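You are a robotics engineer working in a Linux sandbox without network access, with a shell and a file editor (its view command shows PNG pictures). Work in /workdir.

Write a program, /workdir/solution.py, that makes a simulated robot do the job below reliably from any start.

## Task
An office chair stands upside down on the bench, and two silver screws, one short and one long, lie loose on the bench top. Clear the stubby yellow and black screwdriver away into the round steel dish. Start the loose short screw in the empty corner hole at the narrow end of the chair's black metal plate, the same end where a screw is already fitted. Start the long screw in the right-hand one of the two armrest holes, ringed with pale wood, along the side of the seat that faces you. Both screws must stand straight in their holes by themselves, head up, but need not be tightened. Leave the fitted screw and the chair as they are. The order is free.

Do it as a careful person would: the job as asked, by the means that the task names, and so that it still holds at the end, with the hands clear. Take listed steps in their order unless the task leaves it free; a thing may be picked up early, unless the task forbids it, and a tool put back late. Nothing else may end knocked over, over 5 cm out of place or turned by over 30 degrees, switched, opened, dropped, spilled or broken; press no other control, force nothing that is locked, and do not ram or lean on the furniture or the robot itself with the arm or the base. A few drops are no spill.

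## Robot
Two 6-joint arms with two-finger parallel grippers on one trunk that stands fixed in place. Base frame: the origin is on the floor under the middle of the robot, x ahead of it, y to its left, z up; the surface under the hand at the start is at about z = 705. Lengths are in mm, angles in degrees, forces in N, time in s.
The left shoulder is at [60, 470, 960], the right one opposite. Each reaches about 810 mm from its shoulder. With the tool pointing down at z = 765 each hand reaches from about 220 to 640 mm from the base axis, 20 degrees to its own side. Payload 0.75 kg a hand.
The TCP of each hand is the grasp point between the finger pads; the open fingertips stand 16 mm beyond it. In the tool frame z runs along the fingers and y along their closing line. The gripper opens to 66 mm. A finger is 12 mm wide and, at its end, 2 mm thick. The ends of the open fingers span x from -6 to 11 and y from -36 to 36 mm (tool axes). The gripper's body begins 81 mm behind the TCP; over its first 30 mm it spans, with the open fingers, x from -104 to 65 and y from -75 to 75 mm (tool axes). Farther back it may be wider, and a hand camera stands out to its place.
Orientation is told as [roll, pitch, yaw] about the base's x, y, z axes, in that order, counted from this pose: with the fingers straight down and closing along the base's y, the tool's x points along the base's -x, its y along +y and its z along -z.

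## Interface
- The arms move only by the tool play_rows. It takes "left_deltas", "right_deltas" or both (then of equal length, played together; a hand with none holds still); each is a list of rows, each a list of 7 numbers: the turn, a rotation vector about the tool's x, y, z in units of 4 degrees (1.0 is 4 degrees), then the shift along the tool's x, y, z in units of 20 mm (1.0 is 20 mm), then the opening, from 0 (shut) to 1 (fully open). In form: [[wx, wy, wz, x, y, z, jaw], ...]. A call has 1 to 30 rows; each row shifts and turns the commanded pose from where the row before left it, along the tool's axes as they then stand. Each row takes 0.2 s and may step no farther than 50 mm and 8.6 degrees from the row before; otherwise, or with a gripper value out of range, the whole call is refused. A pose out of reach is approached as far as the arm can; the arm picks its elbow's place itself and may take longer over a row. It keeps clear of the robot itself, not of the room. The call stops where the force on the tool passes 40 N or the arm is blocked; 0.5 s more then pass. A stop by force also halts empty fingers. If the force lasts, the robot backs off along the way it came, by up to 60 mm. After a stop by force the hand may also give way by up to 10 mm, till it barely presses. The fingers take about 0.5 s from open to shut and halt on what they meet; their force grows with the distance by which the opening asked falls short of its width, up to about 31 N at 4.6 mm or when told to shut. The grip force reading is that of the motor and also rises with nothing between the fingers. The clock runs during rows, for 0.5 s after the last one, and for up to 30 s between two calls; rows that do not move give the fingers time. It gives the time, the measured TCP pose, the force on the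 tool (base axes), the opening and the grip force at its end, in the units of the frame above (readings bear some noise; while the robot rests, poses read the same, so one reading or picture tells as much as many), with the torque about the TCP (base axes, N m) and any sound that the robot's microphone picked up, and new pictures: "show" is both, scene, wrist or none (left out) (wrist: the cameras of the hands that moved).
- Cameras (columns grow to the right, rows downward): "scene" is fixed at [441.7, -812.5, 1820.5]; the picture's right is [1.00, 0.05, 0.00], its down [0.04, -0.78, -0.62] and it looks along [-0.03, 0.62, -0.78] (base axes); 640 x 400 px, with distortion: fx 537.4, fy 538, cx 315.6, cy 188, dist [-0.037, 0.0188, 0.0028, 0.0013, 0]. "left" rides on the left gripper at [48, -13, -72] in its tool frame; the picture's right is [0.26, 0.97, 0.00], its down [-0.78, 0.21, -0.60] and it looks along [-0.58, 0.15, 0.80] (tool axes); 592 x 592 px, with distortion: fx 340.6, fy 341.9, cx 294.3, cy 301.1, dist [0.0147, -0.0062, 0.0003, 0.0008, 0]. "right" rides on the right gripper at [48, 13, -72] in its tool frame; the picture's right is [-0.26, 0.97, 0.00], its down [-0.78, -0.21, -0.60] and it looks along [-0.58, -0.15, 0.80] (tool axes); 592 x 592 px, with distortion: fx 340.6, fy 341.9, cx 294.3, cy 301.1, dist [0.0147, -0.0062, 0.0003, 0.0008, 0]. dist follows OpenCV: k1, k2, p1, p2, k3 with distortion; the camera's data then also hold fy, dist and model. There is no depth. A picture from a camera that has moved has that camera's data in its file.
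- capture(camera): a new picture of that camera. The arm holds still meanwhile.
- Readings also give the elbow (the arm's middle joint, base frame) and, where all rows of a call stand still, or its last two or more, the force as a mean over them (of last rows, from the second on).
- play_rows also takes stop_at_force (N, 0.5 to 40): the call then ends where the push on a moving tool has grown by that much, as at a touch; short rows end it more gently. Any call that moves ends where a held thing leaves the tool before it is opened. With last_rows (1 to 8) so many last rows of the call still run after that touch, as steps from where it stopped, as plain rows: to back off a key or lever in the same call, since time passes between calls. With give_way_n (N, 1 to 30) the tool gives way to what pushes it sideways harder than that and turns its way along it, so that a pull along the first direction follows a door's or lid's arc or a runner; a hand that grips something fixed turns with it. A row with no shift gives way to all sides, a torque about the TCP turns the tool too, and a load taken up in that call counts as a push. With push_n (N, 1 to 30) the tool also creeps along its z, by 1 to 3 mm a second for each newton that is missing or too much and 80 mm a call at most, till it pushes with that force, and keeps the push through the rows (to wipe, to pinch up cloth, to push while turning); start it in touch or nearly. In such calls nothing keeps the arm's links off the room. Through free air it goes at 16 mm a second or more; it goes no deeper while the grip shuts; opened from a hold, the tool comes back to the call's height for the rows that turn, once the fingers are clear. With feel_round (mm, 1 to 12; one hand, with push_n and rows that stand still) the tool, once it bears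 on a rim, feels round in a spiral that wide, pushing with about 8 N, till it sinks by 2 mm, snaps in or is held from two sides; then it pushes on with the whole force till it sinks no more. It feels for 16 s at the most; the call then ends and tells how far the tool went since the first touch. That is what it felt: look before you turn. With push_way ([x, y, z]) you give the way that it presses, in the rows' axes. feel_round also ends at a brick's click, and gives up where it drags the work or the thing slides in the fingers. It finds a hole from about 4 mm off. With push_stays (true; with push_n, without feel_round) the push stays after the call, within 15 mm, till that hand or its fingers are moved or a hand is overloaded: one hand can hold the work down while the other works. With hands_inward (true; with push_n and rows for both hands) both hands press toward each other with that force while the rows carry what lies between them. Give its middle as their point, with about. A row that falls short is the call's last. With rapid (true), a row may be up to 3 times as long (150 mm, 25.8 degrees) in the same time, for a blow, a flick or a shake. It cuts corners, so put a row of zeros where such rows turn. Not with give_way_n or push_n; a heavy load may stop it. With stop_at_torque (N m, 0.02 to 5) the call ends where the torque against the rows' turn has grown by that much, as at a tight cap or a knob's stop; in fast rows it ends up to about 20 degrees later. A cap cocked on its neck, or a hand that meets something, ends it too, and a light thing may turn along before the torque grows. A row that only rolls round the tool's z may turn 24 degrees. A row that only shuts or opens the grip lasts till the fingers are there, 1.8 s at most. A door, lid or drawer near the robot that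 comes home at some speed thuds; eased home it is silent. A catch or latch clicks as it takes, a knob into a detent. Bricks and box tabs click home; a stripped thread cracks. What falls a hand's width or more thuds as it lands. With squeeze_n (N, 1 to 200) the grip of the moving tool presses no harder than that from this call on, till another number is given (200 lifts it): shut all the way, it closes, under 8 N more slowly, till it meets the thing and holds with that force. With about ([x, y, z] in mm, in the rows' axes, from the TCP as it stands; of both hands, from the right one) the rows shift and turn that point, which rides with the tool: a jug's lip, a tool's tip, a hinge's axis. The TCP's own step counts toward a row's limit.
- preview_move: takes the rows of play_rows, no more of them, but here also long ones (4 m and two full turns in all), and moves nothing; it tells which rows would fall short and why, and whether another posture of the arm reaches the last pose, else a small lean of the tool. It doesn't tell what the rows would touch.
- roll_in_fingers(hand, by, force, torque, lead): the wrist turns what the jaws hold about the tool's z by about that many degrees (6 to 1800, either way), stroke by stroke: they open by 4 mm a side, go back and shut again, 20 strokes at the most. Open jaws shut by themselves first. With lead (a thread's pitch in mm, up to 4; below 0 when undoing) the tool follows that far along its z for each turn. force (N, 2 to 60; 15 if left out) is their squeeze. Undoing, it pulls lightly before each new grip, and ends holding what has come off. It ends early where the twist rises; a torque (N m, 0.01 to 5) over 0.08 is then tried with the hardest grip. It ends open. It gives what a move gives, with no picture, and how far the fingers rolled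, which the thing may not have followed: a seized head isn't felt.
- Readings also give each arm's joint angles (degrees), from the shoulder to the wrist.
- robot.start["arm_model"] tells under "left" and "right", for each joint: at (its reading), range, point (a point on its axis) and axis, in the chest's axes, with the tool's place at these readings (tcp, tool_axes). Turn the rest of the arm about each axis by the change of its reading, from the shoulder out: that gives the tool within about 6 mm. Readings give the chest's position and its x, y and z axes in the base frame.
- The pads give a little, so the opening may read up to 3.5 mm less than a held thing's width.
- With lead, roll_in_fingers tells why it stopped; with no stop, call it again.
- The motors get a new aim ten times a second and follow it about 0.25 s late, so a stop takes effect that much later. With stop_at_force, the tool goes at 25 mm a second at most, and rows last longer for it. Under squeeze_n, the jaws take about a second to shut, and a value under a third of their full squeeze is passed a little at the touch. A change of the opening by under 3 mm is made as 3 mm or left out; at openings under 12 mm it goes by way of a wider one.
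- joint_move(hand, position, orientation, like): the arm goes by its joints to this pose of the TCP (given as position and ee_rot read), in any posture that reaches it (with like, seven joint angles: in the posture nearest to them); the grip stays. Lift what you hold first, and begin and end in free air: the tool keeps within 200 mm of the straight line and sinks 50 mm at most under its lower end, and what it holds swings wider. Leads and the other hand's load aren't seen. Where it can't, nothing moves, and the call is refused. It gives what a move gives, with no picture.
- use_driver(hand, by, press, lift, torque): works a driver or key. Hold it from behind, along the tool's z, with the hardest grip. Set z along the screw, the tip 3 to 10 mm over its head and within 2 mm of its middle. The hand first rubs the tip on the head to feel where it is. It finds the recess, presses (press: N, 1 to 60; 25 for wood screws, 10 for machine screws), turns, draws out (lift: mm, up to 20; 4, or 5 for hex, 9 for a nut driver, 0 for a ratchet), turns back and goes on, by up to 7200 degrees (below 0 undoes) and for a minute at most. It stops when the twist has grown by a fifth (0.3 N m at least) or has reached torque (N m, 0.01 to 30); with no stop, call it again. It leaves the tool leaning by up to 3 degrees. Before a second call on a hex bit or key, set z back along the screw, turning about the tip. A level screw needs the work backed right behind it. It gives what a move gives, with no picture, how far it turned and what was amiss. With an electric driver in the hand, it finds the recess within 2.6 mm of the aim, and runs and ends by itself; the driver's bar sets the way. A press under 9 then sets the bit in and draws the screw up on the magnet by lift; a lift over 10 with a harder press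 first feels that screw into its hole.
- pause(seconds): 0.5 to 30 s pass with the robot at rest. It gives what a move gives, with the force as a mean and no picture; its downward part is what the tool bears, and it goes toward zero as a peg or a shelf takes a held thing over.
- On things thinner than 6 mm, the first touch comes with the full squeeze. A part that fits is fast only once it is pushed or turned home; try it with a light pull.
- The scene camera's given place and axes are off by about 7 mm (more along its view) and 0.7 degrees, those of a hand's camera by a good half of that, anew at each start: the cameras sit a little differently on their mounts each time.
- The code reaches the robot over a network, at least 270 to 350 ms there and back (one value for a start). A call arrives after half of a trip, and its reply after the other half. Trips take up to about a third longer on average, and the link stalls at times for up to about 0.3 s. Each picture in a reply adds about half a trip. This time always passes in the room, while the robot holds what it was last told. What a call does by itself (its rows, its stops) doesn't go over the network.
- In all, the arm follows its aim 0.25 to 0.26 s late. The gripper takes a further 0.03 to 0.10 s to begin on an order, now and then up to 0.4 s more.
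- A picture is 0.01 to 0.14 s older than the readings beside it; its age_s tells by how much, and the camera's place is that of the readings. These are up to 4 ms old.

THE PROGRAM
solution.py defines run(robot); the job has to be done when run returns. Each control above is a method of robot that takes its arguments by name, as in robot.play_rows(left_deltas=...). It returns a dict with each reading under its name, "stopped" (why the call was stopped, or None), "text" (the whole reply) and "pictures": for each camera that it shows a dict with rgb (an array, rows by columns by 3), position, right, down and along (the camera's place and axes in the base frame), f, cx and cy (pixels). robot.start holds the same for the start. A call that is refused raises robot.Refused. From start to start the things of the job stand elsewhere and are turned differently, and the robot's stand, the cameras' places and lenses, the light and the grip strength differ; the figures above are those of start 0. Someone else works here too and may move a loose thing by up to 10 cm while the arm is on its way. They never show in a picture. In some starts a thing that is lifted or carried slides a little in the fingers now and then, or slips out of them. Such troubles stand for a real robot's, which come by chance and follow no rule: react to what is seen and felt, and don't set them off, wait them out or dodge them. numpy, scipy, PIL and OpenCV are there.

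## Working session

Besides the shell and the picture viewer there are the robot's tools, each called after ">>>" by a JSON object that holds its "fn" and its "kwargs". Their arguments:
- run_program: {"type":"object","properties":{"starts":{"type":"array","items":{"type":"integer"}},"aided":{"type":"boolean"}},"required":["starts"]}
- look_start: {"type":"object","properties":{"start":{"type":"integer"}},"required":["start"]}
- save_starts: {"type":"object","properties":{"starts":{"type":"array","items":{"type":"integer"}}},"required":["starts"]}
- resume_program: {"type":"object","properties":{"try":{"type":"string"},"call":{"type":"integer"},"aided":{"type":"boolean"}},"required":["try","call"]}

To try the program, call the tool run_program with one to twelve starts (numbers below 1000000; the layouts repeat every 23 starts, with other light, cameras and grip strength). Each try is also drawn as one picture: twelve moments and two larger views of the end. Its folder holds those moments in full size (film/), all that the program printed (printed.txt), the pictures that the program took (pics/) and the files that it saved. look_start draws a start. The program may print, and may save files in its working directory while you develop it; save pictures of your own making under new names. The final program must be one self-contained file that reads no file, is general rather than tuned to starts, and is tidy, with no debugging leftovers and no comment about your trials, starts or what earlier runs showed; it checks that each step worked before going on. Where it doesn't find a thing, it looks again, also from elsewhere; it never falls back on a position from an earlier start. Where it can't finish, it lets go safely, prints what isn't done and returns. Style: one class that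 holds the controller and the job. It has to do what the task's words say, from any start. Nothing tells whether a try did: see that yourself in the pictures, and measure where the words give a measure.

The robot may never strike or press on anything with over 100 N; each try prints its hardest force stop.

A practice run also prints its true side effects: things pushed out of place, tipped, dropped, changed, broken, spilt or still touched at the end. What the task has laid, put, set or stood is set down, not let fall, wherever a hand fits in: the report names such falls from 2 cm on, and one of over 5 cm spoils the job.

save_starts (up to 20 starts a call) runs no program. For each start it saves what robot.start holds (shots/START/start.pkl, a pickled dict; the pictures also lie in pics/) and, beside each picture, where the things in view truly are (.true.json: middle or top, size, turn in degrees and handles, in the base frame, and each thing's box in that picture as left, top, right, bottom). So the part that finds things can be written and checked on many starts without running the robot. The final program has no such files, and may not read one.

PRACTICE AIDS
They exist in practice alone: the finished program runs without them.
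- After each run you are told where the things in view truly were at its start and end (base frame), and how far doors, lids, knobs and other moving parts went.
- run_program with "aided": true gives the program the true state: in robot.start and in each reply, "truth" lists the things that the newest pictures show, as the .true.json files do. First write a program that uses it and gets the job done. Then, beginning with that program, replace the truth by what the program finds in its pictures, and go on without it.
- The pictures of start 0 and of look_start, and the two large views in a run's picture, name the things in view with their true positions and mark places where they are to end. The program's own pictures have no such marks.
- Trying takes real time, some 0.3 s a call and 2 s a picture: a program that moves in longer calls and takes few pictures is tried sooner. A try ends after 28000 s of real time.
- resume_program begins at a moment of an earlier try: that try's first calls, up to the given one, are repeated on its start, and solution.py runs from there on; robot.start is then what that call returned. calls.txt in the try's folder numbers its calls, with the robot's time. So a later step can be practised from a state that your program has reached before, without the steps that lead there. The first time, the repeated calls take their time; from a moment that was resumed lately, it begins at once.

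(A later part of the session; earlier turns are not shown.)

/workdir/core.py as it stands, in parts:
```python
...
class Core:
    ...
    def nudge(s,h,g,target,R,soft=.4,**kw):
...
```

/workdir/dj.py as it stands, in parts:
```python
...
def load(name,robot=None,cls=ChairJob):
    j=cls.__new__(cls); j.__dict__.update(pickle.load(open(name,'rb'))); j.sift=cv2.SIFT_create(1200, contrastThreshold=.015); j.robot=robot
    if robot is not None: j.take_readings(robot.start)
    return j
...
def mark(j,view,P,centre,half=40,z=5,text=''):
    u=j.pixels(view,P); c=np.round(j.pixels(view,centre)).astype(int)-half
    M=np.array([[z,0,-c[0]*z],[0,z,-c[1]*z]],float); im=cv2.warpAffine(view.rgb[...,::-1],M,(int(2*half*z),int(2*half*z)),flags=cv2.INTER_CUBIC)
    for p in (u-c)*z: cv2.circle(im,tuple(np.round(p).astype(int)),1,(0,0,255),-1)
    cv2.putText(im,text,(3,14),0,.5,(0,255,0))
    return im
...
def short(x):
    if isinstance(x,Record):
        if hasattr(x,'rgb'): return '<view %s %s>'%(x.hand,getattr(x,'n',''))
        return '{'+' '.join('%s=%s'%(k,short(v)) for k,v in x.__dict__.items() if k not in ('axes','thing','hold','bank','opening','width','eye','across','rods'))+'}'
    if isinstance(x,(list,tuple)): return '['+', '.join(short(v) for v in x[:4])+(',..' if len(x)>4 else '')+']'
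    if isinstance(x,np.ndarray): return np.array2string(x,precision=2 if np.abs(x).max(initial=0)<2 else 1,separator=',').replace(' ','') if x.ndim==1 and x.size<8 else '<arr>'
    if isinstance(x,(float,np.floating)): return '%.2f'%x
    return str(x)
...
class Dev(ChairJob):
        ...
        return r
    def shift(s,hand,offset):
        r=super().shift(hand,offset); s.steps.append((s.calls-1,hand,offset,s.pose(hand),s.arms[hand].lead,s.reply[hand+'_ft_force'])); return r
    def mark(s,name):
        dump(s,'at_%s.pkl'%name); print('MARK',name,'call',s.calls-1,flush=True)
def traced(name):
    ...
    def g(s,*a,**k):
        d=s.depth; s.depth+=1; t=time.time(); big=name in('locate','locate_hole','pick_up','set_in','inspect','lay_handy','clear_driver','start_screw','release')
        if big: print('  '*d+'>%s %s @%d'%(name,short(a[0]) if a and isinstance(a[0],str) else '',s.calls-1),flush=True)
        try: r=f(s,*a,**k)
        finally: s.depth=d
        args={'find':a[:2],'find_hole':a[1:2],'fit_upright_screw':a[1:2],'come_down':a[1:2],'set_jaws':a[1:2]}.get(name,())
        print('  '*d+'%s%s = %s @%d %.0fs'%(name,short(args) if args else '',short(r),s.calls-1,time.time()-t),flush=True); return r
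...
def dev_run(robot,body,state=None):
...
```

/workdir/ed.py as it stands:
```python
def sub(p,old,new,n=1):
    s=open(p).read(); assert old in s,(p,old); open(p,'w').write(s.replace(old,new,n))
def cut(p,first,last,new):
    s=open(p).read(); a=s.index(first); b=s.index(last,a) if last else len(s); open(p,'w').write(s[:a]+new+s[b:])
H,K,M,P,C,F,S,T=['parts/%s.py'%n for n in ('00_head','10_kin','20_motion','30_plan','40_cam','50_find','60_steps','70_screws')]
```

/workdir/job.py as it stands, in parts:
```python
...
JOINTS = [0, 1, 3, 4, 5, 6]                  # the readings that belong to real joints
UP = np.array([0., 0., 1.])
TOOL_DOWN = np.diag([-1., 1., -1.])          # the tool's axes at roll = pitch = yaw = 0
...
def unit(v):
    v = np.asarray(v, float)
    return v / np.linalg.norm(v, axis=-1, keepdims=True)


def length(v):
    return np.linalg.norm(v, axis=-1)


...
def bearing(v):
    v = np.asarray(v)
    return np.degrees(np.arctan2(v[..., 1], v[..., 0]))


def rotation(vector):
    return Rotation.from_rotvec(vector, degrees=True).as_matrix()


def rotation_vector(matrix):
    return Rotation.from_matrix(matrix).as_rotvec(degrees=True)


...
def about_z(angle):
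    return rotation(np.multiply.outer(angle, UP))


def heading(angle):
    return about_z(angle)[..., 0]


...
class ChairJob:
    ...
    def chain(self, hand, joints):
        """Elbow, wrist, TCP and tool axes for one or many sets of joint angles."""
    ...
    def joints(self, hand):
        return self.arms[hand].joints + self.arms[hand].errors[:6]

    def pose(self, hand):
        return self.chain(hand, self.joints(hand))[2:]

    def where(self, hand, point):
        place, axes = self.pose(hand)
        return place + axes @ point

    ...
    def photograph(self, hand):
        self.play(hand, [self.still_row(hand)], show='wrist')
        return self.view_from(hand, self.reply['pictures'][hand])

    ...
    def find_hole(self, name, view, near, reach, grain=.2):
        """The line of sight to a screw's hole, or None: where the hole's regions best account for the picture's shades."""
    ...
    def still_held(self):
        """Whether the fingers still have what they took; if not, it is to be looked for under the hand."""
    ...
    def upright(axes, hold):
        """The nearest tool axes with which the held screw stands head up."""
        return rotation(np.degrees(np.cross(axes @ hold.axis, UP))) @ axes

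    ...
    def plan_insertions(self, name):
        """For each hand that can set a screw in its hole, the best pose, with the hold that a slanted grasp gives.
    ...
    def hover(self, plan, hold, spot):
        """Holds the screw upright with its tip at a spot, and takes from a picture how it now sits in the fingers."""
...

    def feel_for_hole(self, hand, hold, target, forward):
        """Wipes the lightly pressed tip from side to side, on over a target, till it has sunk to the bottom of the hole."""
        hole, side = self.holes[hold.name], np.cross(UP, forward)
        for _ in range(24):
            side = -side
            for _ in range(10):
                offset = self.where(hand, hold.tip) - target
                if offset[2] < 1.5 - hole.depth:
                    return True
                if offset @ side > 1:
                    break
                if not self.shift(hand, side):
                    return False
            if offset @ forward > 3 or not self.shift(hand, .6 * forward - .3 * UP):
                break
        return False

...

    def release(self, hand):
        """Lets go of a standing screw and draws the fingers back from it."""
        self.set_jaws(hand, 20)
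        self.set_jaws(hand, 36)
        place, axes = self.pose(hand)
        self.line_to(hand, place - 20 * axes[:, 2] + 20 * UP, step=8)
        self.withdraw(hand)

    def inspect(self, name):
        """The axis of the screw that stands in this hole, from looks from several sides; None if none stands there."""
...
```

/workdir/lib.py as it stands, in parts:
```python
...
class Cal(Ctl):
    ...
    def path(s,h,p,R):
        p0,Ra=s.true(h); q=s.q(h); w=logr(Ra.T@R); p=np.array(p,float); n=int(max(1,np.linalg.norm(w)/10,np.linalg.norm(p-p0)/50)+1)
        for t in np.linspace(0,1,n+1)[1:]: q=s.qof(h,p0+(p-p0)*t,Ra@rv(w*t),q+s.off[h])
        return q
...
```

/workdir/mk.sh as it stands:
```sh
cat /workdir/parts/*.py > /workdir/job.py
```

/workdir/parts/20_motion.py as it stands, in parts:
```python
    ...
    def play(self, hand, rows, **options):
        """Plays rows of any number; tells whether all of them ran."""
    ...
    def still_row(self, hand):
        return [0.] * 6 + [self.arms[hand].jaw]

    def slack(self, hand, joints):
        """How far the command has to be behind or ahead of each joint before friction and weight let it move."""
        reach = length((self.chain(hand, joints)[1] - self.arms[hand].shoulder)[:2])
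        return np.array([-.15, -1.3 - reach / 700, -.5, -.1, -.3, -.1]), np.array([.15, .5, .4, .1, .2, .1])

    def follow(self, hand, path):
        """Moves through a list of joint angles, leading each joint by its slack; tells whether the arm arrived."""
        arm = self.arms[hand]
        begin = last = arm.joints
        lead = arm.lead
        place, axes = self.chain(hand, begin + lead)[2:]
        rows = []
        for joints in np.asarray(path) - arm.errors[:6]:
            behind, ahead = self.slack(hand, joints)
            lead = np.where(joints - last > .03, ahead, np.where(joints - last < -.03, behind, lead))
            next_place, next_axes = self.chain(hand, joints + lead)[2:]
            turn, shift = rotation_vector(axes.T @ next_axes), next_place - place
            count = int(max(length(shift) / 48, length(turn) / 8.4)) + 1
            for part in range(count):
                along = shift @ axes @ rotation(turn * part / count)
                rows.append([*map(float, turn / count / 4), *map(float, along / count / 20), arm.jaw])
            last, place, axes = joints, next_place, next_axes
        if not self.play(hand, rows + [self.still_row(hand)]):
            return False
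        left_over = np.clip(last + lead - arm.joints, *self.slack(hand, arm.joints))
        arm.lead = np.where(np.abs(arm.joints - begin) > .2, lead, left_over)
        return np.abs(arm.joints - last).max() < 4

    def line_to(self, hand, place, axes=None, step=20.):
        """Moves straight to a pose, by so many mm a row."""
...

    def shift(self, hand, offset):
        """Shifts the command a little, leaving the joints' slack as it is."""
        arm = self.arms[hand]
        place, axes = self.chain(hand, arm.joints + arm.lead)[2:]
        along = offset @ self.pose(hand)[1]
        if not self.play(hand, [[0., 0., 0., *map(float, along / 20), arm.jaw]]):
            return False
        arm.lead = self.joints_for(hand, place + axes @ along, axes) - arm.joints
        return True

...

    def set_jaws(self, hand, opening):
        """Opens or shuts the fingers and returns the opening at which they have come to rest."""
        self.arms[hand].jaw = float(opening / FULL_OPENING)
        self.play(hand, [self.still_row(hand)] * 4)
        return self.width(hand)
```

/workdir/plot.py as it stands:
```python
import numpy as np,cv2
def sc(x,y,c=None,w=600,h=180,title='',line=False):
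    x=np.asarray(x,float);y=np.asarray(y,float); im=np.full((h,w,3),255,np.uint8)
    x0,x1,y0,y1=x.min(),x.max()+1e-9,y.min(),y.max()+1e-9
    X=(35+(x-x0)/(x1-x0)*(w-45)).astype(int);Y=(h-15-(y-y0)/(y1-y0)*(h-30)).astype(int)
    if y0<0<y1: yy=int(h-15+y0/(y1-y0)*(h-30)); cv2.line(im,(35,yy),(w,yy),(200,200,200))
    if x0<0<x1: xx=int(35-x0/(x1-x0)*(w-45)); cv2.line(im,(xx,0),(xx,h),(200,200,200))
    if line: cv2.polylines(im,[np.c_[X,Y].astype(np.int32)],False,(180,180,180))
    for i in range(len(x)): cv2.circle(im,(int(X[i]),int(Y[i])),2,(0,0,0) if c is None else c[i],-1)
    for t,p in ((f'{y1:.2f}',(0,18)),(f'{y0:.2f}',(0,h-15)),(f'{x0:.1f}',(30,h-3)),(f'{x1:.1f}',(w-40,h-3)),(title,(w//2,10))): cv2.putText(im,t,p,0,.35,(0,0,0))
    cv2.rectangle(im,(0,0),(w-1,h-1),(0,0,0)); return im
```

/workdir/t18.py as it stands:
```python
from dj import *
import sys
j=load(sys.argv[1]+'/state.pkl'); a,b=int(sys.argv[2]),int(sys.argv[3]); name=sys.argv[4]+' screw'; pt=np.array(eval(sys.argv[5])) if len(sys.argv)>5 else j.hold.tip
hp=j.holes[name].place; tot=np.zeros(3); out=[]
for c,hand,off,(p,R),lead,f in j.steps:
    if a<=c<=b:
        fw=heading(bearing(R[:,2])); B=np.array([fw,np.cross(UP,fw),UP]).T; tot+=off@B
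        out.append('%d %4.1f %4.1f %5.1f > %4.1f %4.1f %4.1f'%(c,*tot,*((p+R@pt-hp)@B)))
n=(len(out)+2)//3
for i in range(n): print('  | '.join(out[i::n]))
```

```bash
cd /workdir && cut -c1-170 runs/031_start9/log.txt; python3 t18.py runs/031_start9 0 900 short | head -50
```

```text
plan_insertions = [{hand=right place=[580.9,-26.4,807.8] cost=2.83 entry=[46.7,51.,58.4,-41.2,34.8,57.6]}, {hand=left place=[583.,-17.7,807.8] cost=4.16 entry=[43.3,54.8,
>set_in  @445
    fit_upright_screw[<view left 45>] = {tip=[588.,-20.9,822.6] axis=[-0.04,-0.03,1.] aside=0.06 raised=0.91 lean=-2.45 score=0.23} @447 0s
    shank_end = [-1.70, 1.43] @447 0s
  hover = <view left 45> @447 3s
    fit_upright_screw[<view left 46>] = {tip=[586.8,-18.2,799.8] axis=[0.01,0.,1.] aside=0.02 raised=1.75 lean=0.24 score=0.20} @449 0s
    shank_end = [-2.00, 1.65] @449 0s
  hover = <view left 46> @449 4s
  find_hole[<view left 46>] = {way=[0.7,-0.52,-0.49] place=[591.,-24.3,786.] score=0.86} @450 0s
  come_down[[586.5,-20.3,786.]] = 1.10 @467 20s
  feel_for_hole = False @565 152s
    fit_upright_screw[<view left 47>] = {tip=[578.4,-30.8,808.7] axis=[0.15,0.22,0.96] aside=-2.79 raised=3.50 lean=15.55 score=0.19} @568 0s
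    shank_end = [0.60, 1.58] @568 0s
  hover = <view left 47> @568 3s
  find_hole[<view left 47>] = {way=[0.72,-0.46,-0.52] place=[589.4,-23.1,787.1] score=0.87} @569 0s
  come_down[[585.,-19.1,787.1]] = 0.26 @585 19s
  feel_for_hole = True @679 152s
set_in = True @679 358s
MARK in call 680
>release left @680
  set_jaws[20] = 20.30 @681 3s
  set_jaws[36] = 36.10 @682 3s
  set_jaws[66.00] = 66.00 @685 1s
release = None @685 10s
>inspect short screw @685
  fit_upright_screw[<view left 49>] = {tip=[588.7,-23.3,779.3] axis=[-0.08,-0.08,0.99] aside=-2.06 raised=-0.13 lean=-6.49 score=0.26} @687 0s
  fit_upright_screw[<view right 50>] = {tip=[589.1,-22.9,779.2] axis=[0.05,-0.07,1.] aside=-1.09 raised=-0.20 lean=-4.72 score=0.20} @691 0s
inspect = [-0.04,-0.12,0.99] @691 19s
452  0.0  0.0  -1.5 > -2.5 -5.2 16.3  | 527 -1.7  2.9 -26.4 >  0.3 -2.7  0.6  | 607 -1.2 12.8 -51.0 > -3.4  0.6 -0.1
453  0.0  0.0  -3.0 > -2.9 -5.6 15.1  | 528 -1.7  1.9 -26.4 >  0.3 -2.7  0.7  | 608 -0.6 12.6 -51.3 > -3.4  0.6 -0.1
454  0.0  0.0  -4.5 > -3.0 -6.1 13.0  | 529 -1.6  0.9 -26.4 >  0.4 -2.8  0.7  | 609 -0.4 13.6 -51.3 > -3.4  0.7 -0.1
455  0.0  0.0  -6.0 > -3.3 -6.0 10.5  | 530 -1.6 -0.1 -26.4 >  0.5 -2.9  0.7  | 610 -0.2 14.6 -51.3 > -3.4  0.6 -0.2
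456  0.0  0.0  -7.5 > -2.8 -6.1 10.6  | 531 -1.0 -0.1 -26.7 >  0.5 -2.8  0.6  | 611  0.0 15.6 -51.3 > -3.3  0.7 -0.2
457  0.0  0.0  -9.0 > -3.0 -6.1  7.3  | 532 -0.4 -0.1 -27.0 >  0.7 -2.9  0.6  | 612  0.2 16.6 -51.3 > -3.2  0.6 -0.2
458  0.0  0.0 -10.5 > -3.1 -6.4  6.6  | 533 -0.4 -1.1 -27.0 >  1.6 -3.5  0.9  | 613  0.4 17.5 -51.3 > -3.2  0.6 -0.2
459  0.0  0.0 -12.0 > -1.8 -6.3  7.1  | 534 -0.4 -2.1 -27.0 >  1.8 -3.6  0.9  | 614  0.6 18.5 -51.3 > -3.1  0.7 -0.3
460 -0.0  0.0 -13.5 > -1.8 -7.3  5.4  | 535 -0.3 -3.1 -27.0 >  2.0 -3.7  0.8  | 615  0.8 19.5 -51.3 > -3.0  0.9 -0.4
461 -0.3  0.4 -15.0 > -0.8 -7.6  6.2  | 536 -0.3 -4.1 -27.0 >  2.1 -4.0  0.7  | 616  1.0 20.5 -51.3 > -2.9  0.9 -0.4
462 -1.2  1.0 -16.5 > -0.9 -7.9  5.5  | 537 -0.3 -5.1 -27.0 >  2.2 -4.1  0.7  | 617  1.2 21.5 -51.3 > -2.5  1.3 -0.5
463 -2.0  1.9 -18.0 > -0.8 -7.9  4.9  | 538 -0.2 -6.1 -27.0 >  2.2 -4.2  0.8  | 618  1.4 22.4 -51.3 > -2.3  1.3 -0.5
464 -2.9  2.8 -19.5 > -0.4 -7.7  4.6  | 539 -0.2 -7.1 -27.0 >  2.3 -4.5  0.7  | 619  2.0 22.3 -51.6 > -2.1  1.4 -0.5
465 -4.1  3.6 -21.0 > -0.4 -7.3  4.5  | 540 -0.2 -8.1 -27.0 >  2.3 -5.6  1.0  | 620  1.8 21.4 -51.6 > -2.1  1.4 -0.5
466 -5.2  4.2 -22.5 > -0.5 -7.1  4.4  | 541 -0.2 -9.1 -27.0 >  2.4 -6.2  1.1  | 621  1.6 20.4 -51.6 > -2.1  1.5 -0.5
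467 -6.3  4.7 -24.0 > -1.2 -7.3  4.3  | 542 -0.1 -10.1 -27.0 >  2.3 -6.9  0.9  | 622  1.4 19.4 -51.6 > -2.1  1.5 -0.5
468 -5.7  4.7 -24.3 > -1.3 -7.1  4.3  | 543  0.5 -10.1 -27.3 >  2.4 -7.5  1.1  | 623  1.2 18.4 -51.6 > -2.1  1.5 -0.4
469 -5.7  5.7 -24.3 > -1.4 -7.2  4.3  | 544  0.4 -9.1 -27.3 >  2.8 -8.8  1.2  | 624  1.0 17.4 -51.6 > -2.0  1.5 -0.3
470 -5.8  6.7 -24.3 > -1.5 -7.1  4.2  | 545  0.4 -8.1 -27.3 >  2.9 -10.0  1.3  | 625  0.8 16.4 -51.6 > -2.0  1.5 -0.3
471 -5.8  7.7 -24.3 > -1.5 -7.1  4.2  | 546  0.4 -7.1 -27.3 >  3.0 -10.0  1.2  | 626  0.6 15.5 -51.6 > -2.0  1.5 -0.3
472 -5.9  8.7 -24.3 > -1.6 -7.0  4.2  | 547  0.3 -6.1 -27.3 >  3.0 -10.4  1.3  | 627  0.4 14.5 -51.6 > -1.9  1.5 -0.3
473 -5.9  9.7 -24.3 > -1.6 -6.9  4.2  | 548  0.3 -5.1 -27.3 >  2.9 -10.6  1.1  | 628  0.2 13.5 -51.6 > -1.9  1.6 -0.3
474 -6.0 10.7 -24.3 > -1.8 -6.7  4.2  | 549  0.3 -4.1 -27.3 >  3.0 -10.6  1.1  | 629  0.0 12.5 -51.6 > -2.0  1.5 -0.3
475 -6.0 11.7 -24.3 > -1.8 -6.4  4.1  | 550  0.2 -3.1 -27.3 >  3.0 -10.6  1.1  | 630  0.6 12.4 -51.9 > -2.0  1.5 -0.3
476 -6.1 12.7 -24.3 > -1.8 -4.9  4.0  | 551  0.2 -2.1 -27.3 >  3.1 -10.7  1.0  | 631  1.2 12.3 -52.2 > -1.1  1.4 -0.4
477 -5.5 12.7 -24.6 > -2.4 -1.1  3.3  | 552  0.1 -1.1 -27.3 >  3.1 -10.7  1.0  | 632  1.0 11.3 -52.2 > -0.9  1.3 -0.4
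478 -5.4 11.7 -24.6 > -3.0 -0.4  3.0  | 553  0.1 -0.1 -27.3 >  3.1 -10.6  1.0  | 633  0.8 10.3 -52.2 > -0.9  1.3 -0.4
479 -5.4 10.7 -24.6 > -3.1 -0.1  2.8  | 554  0.7 -0.1 -27.6 >  3.2 -10.7  1.0  | 634  0.6  9.3 -52.2 > -0.8  1.2 -0.4
480 -5.4  9.7 -24.6 > -3.1  0.0  2.9  | 555  1.3 -0.0 -27.9 >  3.5 -10.6  1.0  | 635  0.4  8.4 -52.2 > -0.8  1.2 -0.2
481 -5.3  8.7 -24.6 > -3.0  0.1  2.8  | 556  1.3  1.0 -27.9 >  4.0 -10.3  1.1  | 636  0.2  7.4 -52.2 > -0.9  1.0 -0.2
482 -5.3  7.7 -24.6 > -3.0  0.2  2.8  | 557  1.2  2.0 -27.9 >  4.0 -10.2  1.2  | 637 -0.1  6.4 -52.2 > -1.1  0.3 -0.2
483 -5.2  6.7 -24.6 > -3.0  0.2  2.7  | 558  1.2  3.0 -27.9 >  4.1 -10.2  1.1  | 638 -0.3  5.4 -52.2 > -1.4 -0.8 -0.2
484 -5.2  5.7 -24.6 > -2.9  0.2  2.7  | 559  1.1  4.0 -27.9 >  4.2 -10.1  1.1  | 639  0.3  5.3 -52.5 > -1.3 -1.0 -0.3
485 -5.2  4.7 -24.6 > -2.9  0.2  2.7  | 560  1.1  4.9 -27.9 >  4.2 -10.0  1.0  | 640  0.5  6.3 -52.5 > -1.2 -1.1 -0.3
486 -5.1  3.7 -24.6 > -2.9  0.2  2.8  | 561  1.0  5.9 -27.9 >  4.4 -9.9  1.0  | 641  0.7  7.3 -52.5 > -0.9 -0.9 -0.3
487 -5.1  2.7 -24.6 > -2.9  0.2  2.8  | 562  1.0  6.9 -27.9 >  4.3 -10.0  0.9  | 642  0.9  8.2 -52.5 > -0.8 -1.1 -0.3
488 -4.5  2.7 -24.9 > -2.8  0.2  2.8  | 563  0.9  7.9 -27.9 >  4.4 -9.9  0.9  | 643  1.2  9.2 -52.5 > -0.6 -1.1 -0.3
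489 -3.9  2.8 -25.2 > -2.8  0.1  2.8  | 564  0.9  8.9 -27.9 >  4.8 -8.9  1.0  | 644  1.4 10.2 -52.5 > -0.5 -1.1 -0.3
490 -3.9  1.8 -25.2 > -3.0  0.0  2.8  | 565  0.8  9.9 -27.9 >  4.5 -6.5  0.7  | 645  1.6 11.2 -52.5 > -0.4 -1.2 -0.3
491 -3.8  0.8 -25.2 > -2.8 -0.1  2.8  | 571  0.8  9.8 -29.4 > -5.1  2.4  9.5  | 646  1.8 12.2 -52.5 > -0.8 -1.5 -0.5
492 -3.8 -0.2 -25.2 > -2.7 -0.2  2.8  | 572  0.8  9.7 -30.9 > -4.8  2.0  9.5  | 647  2.0 13.1 -52.5 > -0.7 -1.6 -0.6
493 -3.8 -1.2 -25.2 > -2.5 -0.5  2.8  | 573  0.8  9.7 -32.4 > -5.0  1.8  7.9  | 648  2.2 14.1 -52.5 > -0.4 -1.5 -0.6
494 -3.8 -2.2 -25.2 > -2.4 -1.0  2.7  | 574  0.8  9.7 -33.9 > -4.7  1.3  7.4  | 649  2.4 15.1 -52.5 >  0.1 -1.5 -0.2
495 -3.7 -3.2 -25.2 > -2.2 -1.4  2.8  | 575  0.8  9.7 -35.4 > -5.3  1.1  5.4  | 650  3.0 15.0 -52.8 >  0.2 -1.5 -0.2
496 -3.7 -4.2 -25.2 > -2.0 -1.6  3.0  | 576  0.8  9.7 -36.9 > -5.2  1.0  4.0  | 651  3.6 14.9 -53.1 >  0.1 -1.5 -0.2
497 -3.7 -5.2 -25.2 > -1.9 -1.9  3.0  | 577  0.8  9.7 -38.4 > -4.8  0.7  3.6  | 652  3.8 15.8 -53.1 >  0.4 -1.4 -0.2
498 -3.7 -6.2 -25.2 > -1.7 -2.4  3.0  | 578  0.8  9.7 -39.9 > -4.6  0.7  2.2  | 653  4.0 16.8 -53.1 >  0.5 -1.4 -0.2
499 -3.6 -7.2 -25.2 > -1.8 -11.4  2.7  | 579  0.8  9.7 -41.4 > -4.5  0.4  1.2  | 654  4.2 17.8 -53.1 >  0.5 -1.4 -0.3
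500 -3.0 -7.2 -25.5 > -1.3 -11.5  2.6  | 580  0.6  9.8 -42.9 > -3.9 -0.2  1.4  | 655  4.4 18.8 -53.1 >  0.6 -1.3 -0.6
501 -3.1 -6.2 -25.5 > -1.2 -11.6  2.6  | 581  0.1 10.4 -44.4 > -4.4 -0.3  0.1  | 656  4.6 19.8 -53.1 >  0.8 -1.2 -0.6
```

```bash
cd /workdir && head -c 900 dev/stair.py; echo; echo ----; head -c 700 dev/stair2.py; cat > t22.py <<'E'
from dj import *
j=load('runs/029_start9/at_short.pkl'); log=pickle.load(open('runs/030_start9/id.pkl','rb')); hand='left'
C=np.array([l[0] for l in log]); Q=np.array([l[2] for l in log])[:,JOINTS]
P,R=j.chain(hand,C)[2:]
# orientation that the wrist joints' readings imply, with the first three joints at their command
Rw=j.chain(hand,np.c_[C[:,:3],Q[:,3:]])[3]
eul=lambda R: Rotation.from_matrix(R@TOOL_DOWN).as_euler('xyz',degrees=True)
E,Ew=eul(R),eul(Rw)
for k in list(range(0,30))+list(range(72,104)): print(k,short(E[k]-E[0]),short(Ew[k]-E[0]),short(Ew[k]-E[k]))
print(E[0])
E
python3 t22.py > o.txt; paste <(sed -n 1,31p o.txt) <(sed -n 32,63p o.txt)
```

```text
import sys,pickle; sys.path.insert(0,'/workdir')
import numpy as np,cv2
from plot import sc
L=pickle.load(open(sys.argv[1],'rb')); J=np.array([l[0] for l in L]);A=np.array([l[1] for l in L]);Q=np.array([l[2] for l in L]); rows=[]
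for j in range(6):
    m=J==j; C=[(255,0,0) if k==j else (0,0,0) for k in J]
    rows.append(np.hstack([sc(range(len(J)),Q[:,j]-A[:,j],C,1100,line=True),sc(A[m,j]-A[m,j][0],Q[m,j]-A[m,j][0],None,400,line=True)]))
cv2.imwrite('m.png',np.vstack(rows))

----
import sys,pickle; sys.path.insert(0,'/workdir')
from core import *
from plot import sc
class Rb: start=pickle.load(open('shots/23/start.pkl','rb'))
c=Core(Rb); h='left'
L=pickle.load(open(sys.argv[1],'rb')); J=np.array([l[0] for l in L]);A=np.array([l[1] for l in L]);Q=np.array([l[2] for l in L]); rows=[]
b=(Q-A).mean(0); E=[];P=[]
for a,q in zip(A,Q):
    p,R=c.fk(h,a); Jm=c.jac(h,a,p); d=q-a-b; d3=-np.linalg.solve(Jm[:3,:3],Jm[:3,3:]@d[3:]); dd=np.r_[d3,d[3:]]
    E.append(R.T@Jm[3:]@dd); P.append(R.T@Jm[:3]@d)
E=np.array(E);P=np.array(P); col=[(0,0,0),(255,0,0),(0,0,255),(0,160,0),(255,0,255),(0,160,255)]; C=[col[j] for j in J]
for k in range(3): rows.append(sc(range(len(J)),E[:,k],C,1800 [0.,0.,0.] [0.27,0.09,-0.54] [0.27,0.09,-0.54]	73 [-0.07,-0.4,-0.] [0.23,-0.41,-0.52] [0.29,-0.01,-0.52]
1 [0.,-0.,0.05] [0.37,0.08,-0.64] [0.37,0.08,-0.69]	74 [-0.1,-0.6,0.02] [0.21,-0.51,-0.51] [0.31,0.09,-0.54]
2 [-0.,0.,0.1] [0.28,0.08,-0.62] [0.28,0.08,-0.72]	75 [-0.13,-0.79,0.05] [0.09,-0.6,-0.36] [0.22,0.19,-0.41]
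3 [-0.,-0.,0.15] [0.28,0.08,-0.57] [0.28,0.08,-0.72]	76 [-0.17,-0.99,0.07] [0.06,-0.8,-0.34] [0.23,0.19,-0.41]
4 [-0.,-0.,0.2] [0.1,0.1,-0.23] [0.1,0.1,-0.43]	77 [-0.2,-1.19,0.1] [0.41,-0.92,-0.55] [0.61,0.27,-0.65]
5 [-0.,0.,0.25] [0.07,0.11,-0.01] [0.07,0.11,-0.26]	78 [-0.24,-1.39,0.12] [0.52,-1.13,-0.66] [0.76,0.26,-0.78]
6 [-0.,0.,0.3] [0.17,0.1,-0.1] [0.17,0.1,-0.4]	79 [-0.27,-1.59,0.15] [0.35,-1.52,-0.47] [0.62,0.07,-0.61]
7 [-0.,0.,0.35] [-0.02,0.21,0.04] [-0.02,0.21,-0.31]	80 [-0.31,-1.79,0.17] [0.36,-1.62,-0.44] [0.67,0.17,-0.62]
8 [0.,-0.,0.4] [0.05,0.2,-0.07] [0.05,0.2,-0.47]	81 [-0.34,-1.99,0.2] [0.24,-1.83,-0.85] [0.58,0.16,-1.05]
9 [-0.,0.,0.45] [0.02,0.2,-0.03] [0.02,0.2,-0.48]	82 [-0.4,-2.2,0.2] [0.,-2.3,-0.6] [0.4,-0.13,-0.88]
10 [0.,-0.,0.4] [0.04,0.3,-0.09] [0.04,0.3,-0.49]	83 [-0.4,-2.4,0.3] [-0.2,-2.5,-0.5] [0.27,-0.12,-0.74]
11 [-0.,0.,0.35] [0.04,0.3,-0.14] [0.04,0.3,-0.49]	84 [-0.5,-2.6,0.3] [-0.4,-2.8,-0.3] [0.08,-0.21,-0.61]
12 [-0.,0.,0.3] [0.17,0.29,-0.32] [0.17,0.29,-0.62]	85 [-0.5,-2.8,0.3] [-0.3,-3.,-0.4] [0.23,-0.22,-0.75]
13 [-0.,0.,0.25] [0.2,0.29,-0.36] [0.2,0.29,-0.61]	86 [-0.5,-3.,0.3] [-0.4,-3.,-0.3] [0.12,-0.01,-0.64]
14 [-0.,-0.,0.2] [0.16,0.3,-0.24] [0.16,0.3,-0.44]	87 [-0.6,-3.2,0.4] [-0.6,-3.3,-0.1] [-0.04,-0.1,-0.49]
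15 [-0.,-0.,0.15] [0.16,0.3,-0.29] [0.16,0.3,-0.44]	88 [-0.5,-3.,0.3] [-0.6,-3.1,-0.2] [-0.04,-0.1,-0.49]
16 [-0.,0.,0.1] [0.21,0.19,-0.3] [0.21,0.19,-0.4]	89 [-0.5,-2.8,0.3] [-0.5,-3.4,-0.2] [0.02,-0.61,-0.54]
17 [0.,-0.,0.05] [0.36,0.18,-0.66] [0.36,0.18,-0.71]	90 [-0.5,-2.6,0.3] [-0.2,-2.9,-0.4] [0.27,-0.32,-0.7]
18 [0.,0.,0.] [0.36,0.18,-0.71] [0.36,0.18,-0.71]	91 [-0.4,-2.4,0.3] [-0.1,-2.6,-0.5] [0.28,-0.22,-0.71]
19 [-0.,-0.,-0.05] [0.36,0.18,-0.76] [0.36,0.18,-0.71]	92 [-0.4,-2.2,0.2] [-0.4,-2.4,-0.2] [-0.04,-0.2,-0.45]
20 [0.,-0.,-0.1] [0.36,0.18,-0.81] [0.36,0.18,-0.71]	93 [-0.34,-1.99,0.2] [-0.2,-2.2,-0.4] [0.1,-0.21,-0.59]
21 [-0.,-0.,-0.15] [0.49,0.17,-0.99] [0.49,0.17,-0.84]	94 [-0.31,-1.79,0.17] [-0.35,-1.99,-0.27] [-0.04,-0.2,-0.45]
22 [-0.,-0.,-0.2] [0.42,0.18,-0.89] [0.42,0.18,-0.69]	95 [-0.27,-1.59,0.15] [-0.2,-2.3,-0.4] [0.02,-0.71,-0.51]
23 [0.,-0.,-0.25] [0.35,0.18,-0.78] [0.35,0.18,-0.53]	96 [-0.24,-1.39,0.12] [-0.,-1.61,-0.59] [0.23,-0.22,-0.71]
24 [-0.,-0.,-0.3] [0.35,0.18,-0.83] [0.35,0.18,-0.53]	97 [-0.2,-1.19,0.1] [0.03,-1.41,-0.61] [0.23,-0.22,-0.71]
25 [0.,-0.,-0.35] [0.38,-0.02,-0.83] [0.38,-0.02,-0.48]	98 [-0.17,-0.99,0.07] [0.,-1.61,-0.58] [0.17,-0.62,-0.65]
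26 [-0.,-0.,-0.4] [0.42,-0.02,-0.87] [0.42,-0.02,-0.47]	99 [-0.13,-0.79,0.05] [0.07,-1.11,-0.65] [0.21,-0.32,-0.69]
27 [-0.,-0.,-0.45] [0.36,-0.02,-1.12] [0.36,-0.02,-0.67]	100 [-0.1,-0.6,0.02] [0.26,-0.82,-0.82] [0.36,-0.23,-0.84]
28 [0.,-0.,-0.5] [0.23,-0.02,-1.22] [0.23,-0.02,-0.72]	101 [-0.07,-0.4,-0.] [0.11,-0.91,-0.66] [0.18,-0.52,-0.66]
29 [-0.,0.,-0.55] [0.25,0.08,-1.29] [0.25,0.08,-0.74]	102 [-0.03,-0.2,-0.03] [0.13,-0.82,-0.67] [0.16,-0.62,-0.65]
72 [-0.03,-0.2,-0.03] [0.42,-0.02,-0.7] [0.45,0.18,-0.68]	103 [-0.,-0.,-0.05] [0.13,-0.82,-0.67] [0.13,-0.82,-0.62]
	[ -5.5  -46.   -34.75]
```

```bash
cd /workdir && cat > solution.py <<'E'
import sys; sys.path.insert(0,'/workdir')
from dj import *
def steer(self,hand,offset,point,free):
    arm=self.arms[hand]; command=arm.joints+arm.lead
    places,axes=self.chain(hand,self.joints(hand)+np.r_[np.zeros((1,6)),.01*np.diag(free)])[2:]
    tips=places+axes@point
    A=np.c_[tips[1:]-tips[0],.1*rotation_vector(axes[1:]@axes[0].T)].T/.01
    change=np.linalg.lstsq(A,np.r_[offset,0,0,0],rcond=1e-6)[0]*free
    (p,p2),(R,R2)=self.chain(hand,np.array([command,command+change]))[2:]
    self.play(hand,[[*map(float,rotation_vector(R.T@R2)/4),*map(float,(p2-p)@R/20),arm.jaw]])
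    arm.lead=command+change-arm.joints
def body(j):
    hand='left'; j.arms[hand].jaw=0.; j.arms[hand].lead=np.array([0,-1.5,.3,0,0,0]); pt=np.array([16.3,0,27.2])
    R=j.pose(hand)[1]; fw=heading(bearing(R[:,2])); B=np.array([fw,np.cross(UP,fw),UP]).T
    for rep in range(3):
      for free in ([0,1,0,1,1,1],[1,1,0,0,1,0],[1,1,1,1,1,1]):
        goal=np.array([589.8,-23.9,800.])+j.random.normal(0,1,3)*[1,1,0]
        j.line_to(hand,goal+22*UP-R@pt,R); j.line_to(hand,goal+12*UP-R@pt,R,step=10); out=[]
        for k in range(30):
            e=goal-j.where(hand,pt); out.append('%.1f/%.1f/%.1f'%tuple(-e@B))
            if e[2]>0: break
            steer(j,hand,np.r_[.7*e[:2],-1.2*(length(e[:2])<.4+.15*max(-e[2]-2,0))],pt,np.array(free,float))
        print(free,len(out),' '.join(out),short(rotation_vector(j.pose(hand)[1]@R.T)))
def run(robot): dev_run(robot,body,state='/workdir/runs/029_start9/at_short.pkl')
E
```

```text
(no output)
```

>>> {"fn": "resume_program", "kwargs": {"try": "029_start9", "call": 182}}

```text
start 9: the program ran to its end; ended at 538 s after 145 calls; force stops 0; side effects: screw short is still touched; picture: runs/032_start9/film.png
truly, at the start (base frame, mm): stubby screwdriver middle [465.0, -156.0, 801.0], turned -17.0 degrees; screw dish middle [249.0, -186.0, 718.0], turned -166.0 degrees; short screw middle [314.0, 69.0, 710.0], turned 0.0 degrees; near left plate hole top [591.0, -20.0, 780.0], turned -102.0 degrees; long screw middle [285.0, -14.0, 710.0], turned -90.0 degrees; near right armrest hole top [460.0, -165.0, 780.0], turned -102.0 degrees; castor socket middle [517.0, -396.0, 1135.0], turned to 0.0 degrees (shut 0.0, open 360.0); gas lift middle [650.0, -127.0, 1061.0], slid to -0.0 (shut -100.0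, open 0.0); five-star base middle [650.0, -127.0, 1120.0], turned to -0.0 degrees (shut 0.0, open 360.0); red screwdriver middle [644.0, 43.0, 800.0], turned 174.0 degrees; tension knob middle [650.0, -201.0, 852.0], turned to 360.0 degrees (shut 0.0, open 1440.0); tilt housing middle [650.0, -134.0, 840.0], turned to -0.0 degrees (shut 0.0, open 12.0); short screw middle [709.0, -20.0, 779.0], turned -82.0 degrees; tilt mechanism middle [650.0, -121.0, 803.0], turned -90.0 degrees; chair seat middle [668.0, -113.0, 745.0], turned -102.0 degrees; height lever middle [747.0, -102.0, 845.0], turned to -0.0 degrees (shut 0.0, open 12.0)
truly, at the end (base frame, mm): stubby screwdriver middle [244.0, -194.0, 726.0], turned -57.0 degrees; screw dish middle [250.0, -190.0, 718.0], turned -166.0 degrees; short screw middle [593.0, -23.0, 811.0], turned 122.0 degrees; near left plate hole top [591.0, -20.0, 780.0], turned -102.0 degrees; long screw middle [285.0, -14.0, 710.0], turned -90.0 degrees; near right armrest hole top [460.0, -165.0, 780.0], turned -102.0 degrees; red screwdriver middle [644.0, 43.0, 800.0], turned 174.0 degrees; short screw middle [709.0, -20.0, 779.0], turned -82.0 degrees; tilt mechanism middle [650.0, -121.0, 803.0], turned -90.0 degrees; tilt housing middle [650.0, -134.0, 840.0], turned to -0.0 degrees (shut 0.0, open 12.0); chair seat middle [668.0, -113.0, 745.0], turned -102.0 degrees; height lever middle [747.0, -102.0, 845.0], turned to -0.0 degrees (shut 0.0, open 12.0); tension knob middle [650.0, -201.0, 852.0], turned to 360.0 degrees (shut 0.0, open 1440.0); gas lift middle [650.0, -127.0, 1061.0], slid to -0.0 (shut -100.0, open 0.0); five-star base middle [650.0, -127.0, 1120.0], turned to -0.0 degrees (shut 0.0, open 360.0); castor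 middle [349.0, -102.0, 1167.0], turned -102.0 degrees
truly, parts that move: castor socket turns from 0 (shut) to 360 (open) degrees: 0 at the start, 0 to 0 on the way, 0 at the end; gas lift slides from -100 (shut) to 0 (open) mm: -0 at the start, -0 to -0 on the way, -0 at the end; five-star base turns from 0 (shut) to 360 (open) degrees: -0 at the start, -0 to -0 on the way, -0 at the end; tension knob turns from 0 (shut) to 1440 (open) degrees: 360 at the start, 360 to 360 on the way, 360 at the end; tilt housing turns from 0 (shut) to 12 (open) degrees: -0 at the start, -0 to -0 on the way, -0 at the end; height lever turns from 0 (shut) to 12 (open) degrees: -0 at the start, -0 to -0 on the way, -0 at the end
152 s
```

```bash
cd /workdir && cat runs/032_start9/log.txt
```

```text
[0, 1, 0, 1, 1, 1] 11 -0.2/-0.1/11.5 -0.7/-0.3/8.2 -0.6/1.3/6.7 -0.5/1.2/6.5 0.9/-0.9/7.3 1.2/-1.1/7.4 -0.2/0.4/6.0 -0.1/0.6/5.9 -0.4/0.5/5.5 -0.3/0.4/5.3 -1.2/-0.7/-0.2 [0.31,0.55,-0.32]
[1, 1, 0, 0, 1, 0] 8 -0.6/0.2/12.1 -1.3/-0.0/8.9 -0.1/-0.7/8.0 -0.5/-0.8/5.8 -0.2/-1.6/1.6 0.4/-1.4/1.9 0.1/0.4/0.7 -0.4/0.6/-0.2 [-0.28,-0.26,-0.29]
[1, 1, 1, 1, 1, 1] 12 0.2/0.2/11.6 -0.7/0.7/6.8 -0.8/1.0/5.3 -0.8/1.1/5.1 -1.3/1.0/2.2 -0.4/1.4/1.2 -0.2/1.2/1.7 0.6/0.1/2.4 0.7/-0.5/2.3 0.6/-0.6/2.0 0.3/-0.7/2.0 -0.5/-0.6/-0.4 [0.56,0.52,0.3]
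[0, 1, 0, 1, 1, 1] 22 2.0/0.2/11.9 2.2/0.1/13.0 1.3/-0.3/12.0 -0.2/-0.5/10.9 -0.1/-0.3/10.8 -0.0/-0.3/10.8 0.0/-0.4/10.7 0.3/-0.5/10.7 0.3/-0.8/10.5 0.4/1.7/9.8 0.2/-0.2/9.3 0.1/-0.4/8.9 -0.2/-0.5/7.0 -0.0/-0.4/6.4 0.1/-0.7/5.5 0.2/1.6/4.8 -0.3/-0.1/2.8 -0.5/-0.1/2.0 -0.1/-0.4/1.4 -0.1/-0.3/0.6 -0.1/-0.3/0.1 -0.1/-0.3/-0.3 [0.95,0.5,-0.04]
[1, 1, 0, 0, 1, 0] 15 -0.7/0.2/11.0 -1.1/0.2/7.7 1.4/-0.9/8.5 0.9/-0.6/7.7 -0.3/-0.5/5.6 -0.4/0.4/4.9 -0.9/0.2/3.7 -1.2/0.7/2.3 -1.3/0.3/0.9 -0.7/-0.4/1.1 2.2/-0.3/3.4 1.2/-0.3/2.3 -0.2/-0.2/0.6 -0.3/-0.1/0.2 -0.5/0.5/-0.0 [-0.19,0.17,-0.26]
[1, 1, 1, 1, 1, 1] 9 -0.3/-0.7/12.0 -0.4/-0.8/10.4 -1.2/-0.6/7.1 -1.9/0.7/3.4 -1.3/0.8/1.7 0.8/0.8/1.9 0.9/0.8/2.0 0.9/0.9/1.7 -0.9/0.3/-1.8 [0.42,0.19,-0.15]
[0, 1, 0, 1, 1, 1] 15 1.4/2.6/10.3 -0.7/2.1/7.6 -1.2/0.1/7.1 0.2/-0.1/7.9 -0.1/0.1/6.2 0.3/0.1/5.9 0.6/0.1/5.8 -0.5/0.0/2.2 -0.5/0.0/2.0 0.0/-0.1/2.4 0.1/-0.0/2.2 0.2/0.2/0.8 0.1/0.2/0.2 0.6/0.3/0.4 0.4/0.2/-0.1 [-0.39,0.22,-0.34]
[1, 1, 0, 0, 1, 0] 23 0.7/-1.6/11.7 1.2/-1.4/11.3 1.4/-1.5/11.4 1.0/-0.7/11.0 1.0/0.5/10.4 -0.6/0.5/8.9 -0.8/0.2/8.6 -1.1/-0.0/8.4 -0.5/-0.8/7.2 0.3/-0.9/7.5 -0.2/0.6/3.8 1.0/1.0/4.1 1.0/0.6/3.8 0.8/0.3/3.6 -1.3/0.8/1.8 -1.2/0.7/1.8 1.4/0.1/4.1 0.5/-0.0/3.1 -1.0/-0.7/1.7 -0.4/-1.4/2.2 -0.4/-1.3/1.1 0.1/0.3/1.2 0.1/0.3/-1.2 [0.51,0.73,0.04]
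[1, 1, 1, 1, 1, 1] 21 1.8/-1.1/11.4 -0.1/-1.0/7.7 -1.3/-1.3/5.4 -1.7/0.5/3.9 -1.9/0.6/3.6 -1.0/0.6/3.9 -0.1/0.7/4.6 0.2/0.7/4.7 0.1/1.0/3.7 0.4/0.5/3.7 0.7/0.0/3.7 0.2/-0.4/2.4 0.1/-0.6/1.9 -0.2/-0.5/1.4 -0.3/-0.6/1.2 -0.3/-0.6/1.0 -0.1/-0.7/0.8 -0.3/-0.7/0.5 -0.4/-0.4/0.2 -0.4/-0.3/0.0 -0.1/0.0/-0.9 [0.29,0.42,-0.14]
```

```bash
cd /workdir && python3 - <<'E'
from ed import *
cut(M,"    def shift(self","    def set_jaws",'''    def nudge(self, hand, offset, point=np.zeros(3)):
        """Moves a point of the tool a little by the shoulder's pitch and the wrist alone, as the other joints stick and jump."""
        arm, fine = self.arms[hand], np.eye(6)[[1, 3, 4, 5]] / 100
        places, axes = self.chain(hand, self.joints(hand) + np.r_[np.zeros((1, 6)), fine])[2:]
        spots = places + axes @ point
        effect = np.c_[spots[1:] - spots[0], rotation_vector(axes[1:] @ axes[0].T) / 10]
        command = arm.joints + arm.lead
        aim = command + np.linalg.lstsq(effect.T, np.r_[offset, 0, 0, 0], rcond=None)[0] @ fine
        if not self.play(hand, self.rows_between(hand, command, aim)):
            return False
        arm.lead = aim - arm.joints
        return True

    def lift(self, hand, height):
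        return self.line_to(hand, self.pose(hand)[0] + height * UP, step=12)

    def sink(self, hand, place, doubt, point):
        """Lowers a point of the tool by small steps till the tool bears on something, at most by the doubt under a place.

        Returns how far above the place the point has come to rest, or None if the arm was stopped.
        """
        heights = []
        for _ in range(30):
            error = place - self.where(hand, point)
            heights.append(-error[2])
            if heights[-1] < -doubt or (len(heights) > 4 and np.ptp(heights[-5:]) < .7):
                break
            if not self.nudge(hand, np.r_[.7 * error[:2] * (1 - 1 / max(length(error[:2]), 1)), -1.4], point):
                return None
        return heights[-1]

    def come_down(self, hand, place, axes, doubt, point=np.zeros(3)):
        """Goes to just above a place, and sinks from there."""
        arrived = self.line_to(hand, place + (doubt + 6) * UP - axes @ point, axes, step=10)
        return self.sink(hand, place, doubt, point) if arrived else None

''')
cut(M,"        begin = last = arm.joints\n","        if not self.play(hand, rows + [self.still_row(hand)]):",'''        begin = last = arm.joints
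        lead, rows = arm.lead, []
        for joints in np.asarray(path) - arm.errors[:6]:
            behind, ahead = self.slack(hand, joints)
            command = last + lead
            lead = np.where(joints - last > .03, ahead, np.where(joints - last < -.03, behind, lead))
            rows += self.rows_between(hand, command, joints + lead)
            last = joints
''')
sub(M,"    def slack(self",'''    def rows_between(self, hand, start, goal):
        """The rows that take the command straight from one posture to another."""
        (place, next_place), (axes, next_axes) = self.chain(hand, np.array([start, goal]))[2:]
        turn, shift = rotation_vector(axes.T @ next_axes), next_place - place
        count = int(max(length(shift) / 48, length(turn) / 8.4)) + 1
        return [np.r_[turn / count / 4, shift @ axes @ rotation(turn * part / count) / count / 20, self.arms[hand].jaw].tolist()
                for part in range(count)]

    def slack(self''')
cut(T,"    def feel_for_hole","    def release",'''    def steer_down(self, hand, hold, target):
        """Brings the held screw's tip on a point of a surface, going down only while it is well on its way."""
        touches = 0
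        for _ in range(40):
            error = target - self.where(hand, hold.tip)
            astray = length(error[:2]) > .4 + .15 * max(-error[2] - 2, 0)
            touches += error[2] > -.3
            if error[2] > .8 or touches > 4 * astray or not self.nudge(hand, np.r_[.7 * error[:2], 0 if astray else -1.2], hold.tip):
                break
        return self.where(hand, hold.tip)

    def set_in(self, plan, hold):
        """Brings the held screw's tip into its hole and down to the bottom; tells whether it is there.

        The tip first touches down short of the hole, which tells how far along the line of sight the hole is.
        Then it is set lightly on the likeliest place that hasn't been tried yet, again and again, till it sinks.
        """
        hand, hole = plan.hand, self.holes[hold.name]
        forward = heading(bearing(plan.axes[:, 2]))
        guesses = self.random.normal(0, [.9, .45, 0], (600, 3)) @ about_z(bearing(forward)).T
        top = None
        self.hover(plan, hold, hole.place + 32 * UP - 7 * forward)
        for _ in range(16):
            view = self.hover(plan, hold, hole.place + 14 * UP - 7 * forward * (top is None))
            if not self.still_held():
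                return False
            sight = view and self.find_hole(hold.name, view, hole.place, 10)
            if not sight:
                continue
            if top is None:
                height = self.come_down(hand, sight.place - 7 * forward, self.upright(plan.axes, hold), 6, hold.tip)
                if height is not None and abs(height) < 6:
                    hole.place = sight.place + sight.way * height / sight.way[2]
                    top = hole.place[2]
            else:
                hole.place = sight.place
                aim = guesses[np.exp(-4 * length(guesses - guesses[:, None]) ** 2).sum(1).argmax()]
                self.line_to(hand, self.pose(hand)[0] + hole.place + 8 * UP - self.where(hand, hold.tip), step=10)
                tip = self.steer_down(hand, hold, hole.place + aim)
                height = self.sink(hand, np.r_[tip[:2], top], hole.depth + 2, hold.tip)
                if height is not None and height < 1.5 - hole.depth:
                    return True
                guesses = guesses[length((guesses + hole.place - tip)[:, :2]) > self.random.uniform(0, .7, len(guesses))]
            self.lift(hand, 14)
        return False

''')
sub('dj.py',"feel_for_hole","steer_down sink")
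cut('dj.py',"    def shift(s","    def mark(s",'''    def nudge(s,hand,offset,point=np.zeros(3)):
        r=super().nudge(hand,offset,point); s.steps.append((s.calls-1,hand,offset,s.pose(hand),s.where(hand,point),s.reply[hand+'_ft_force'])); return r
''')
sub('dj.py',"'come_down':a[1:2],","'come_down':a[1:2],'sink':a[1:2],'steer_down':a[2:3],")
E
sh mk.sh; cat > solution.py <<'E'
import sys; sys.path.insert(0,'/workdir')
from dj import *
def body(j):
    name='short screw'; j.arms['left'].jaw=0.; j.arms['left'].lead=np.array([0,-1.5,.3,0,0,0]); j.steps=[]
    j.holes[name].place=np.array([589.8,-23.9,786.])
    plan=[p for p in j.plan_insertions(name) if p.hand=='left'][0]
    hold=Record(name=name,tip=np.array([16.3,0,27.2]),axis=unit([-.74,0,-.67])); j.taken_from=Record(hand='left',thing=Record(width=11.3,name=name))
    for k in range(3):
        if k: j.lift('left',25)
        ok=j.set_in(plan,hold); j.hold=hold; v=j.photograph('left'); print([t for t in v.truth if t['name']==name and t['centre'][0]<650], short(j.holes[name].place),short(j.where('left',hold.tip)))
    j.mark('in')
    if ok: j.release('left'); j.inspect(name); print([t for t in j.all[-1].truth if t['name']==name and t['centre'][0]<650])
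def run(robot): dev_run(robot,body,state='/workdir/runs/029_start9/at_short.pkl')
E
cat > t18.py <<'E'
from dj import *
import sys
j=load(sys.argv[1]+'/state.pkl'); a,b=int(sys.argv[2]),int(sys.argv[3]); hp=j.holes[sys.argv[4]+' screw'].place; last=-9
for c,hand,off,(p,R),tip,f in j.steps:
    if a<=c<=b:
        fw=heading(bearing(R[:,2])); B=np.array([fw,np.cross(UP,fw),UP]).T
        if c>last+1: print('\n@%d'%c,end=' ')
        print('%.1f/%.1f/%.1f%s'%(*((tip-hp)@B),'v'*int(off[2]<0)),end=' '); last=c
E
```

```text
(no output)
```

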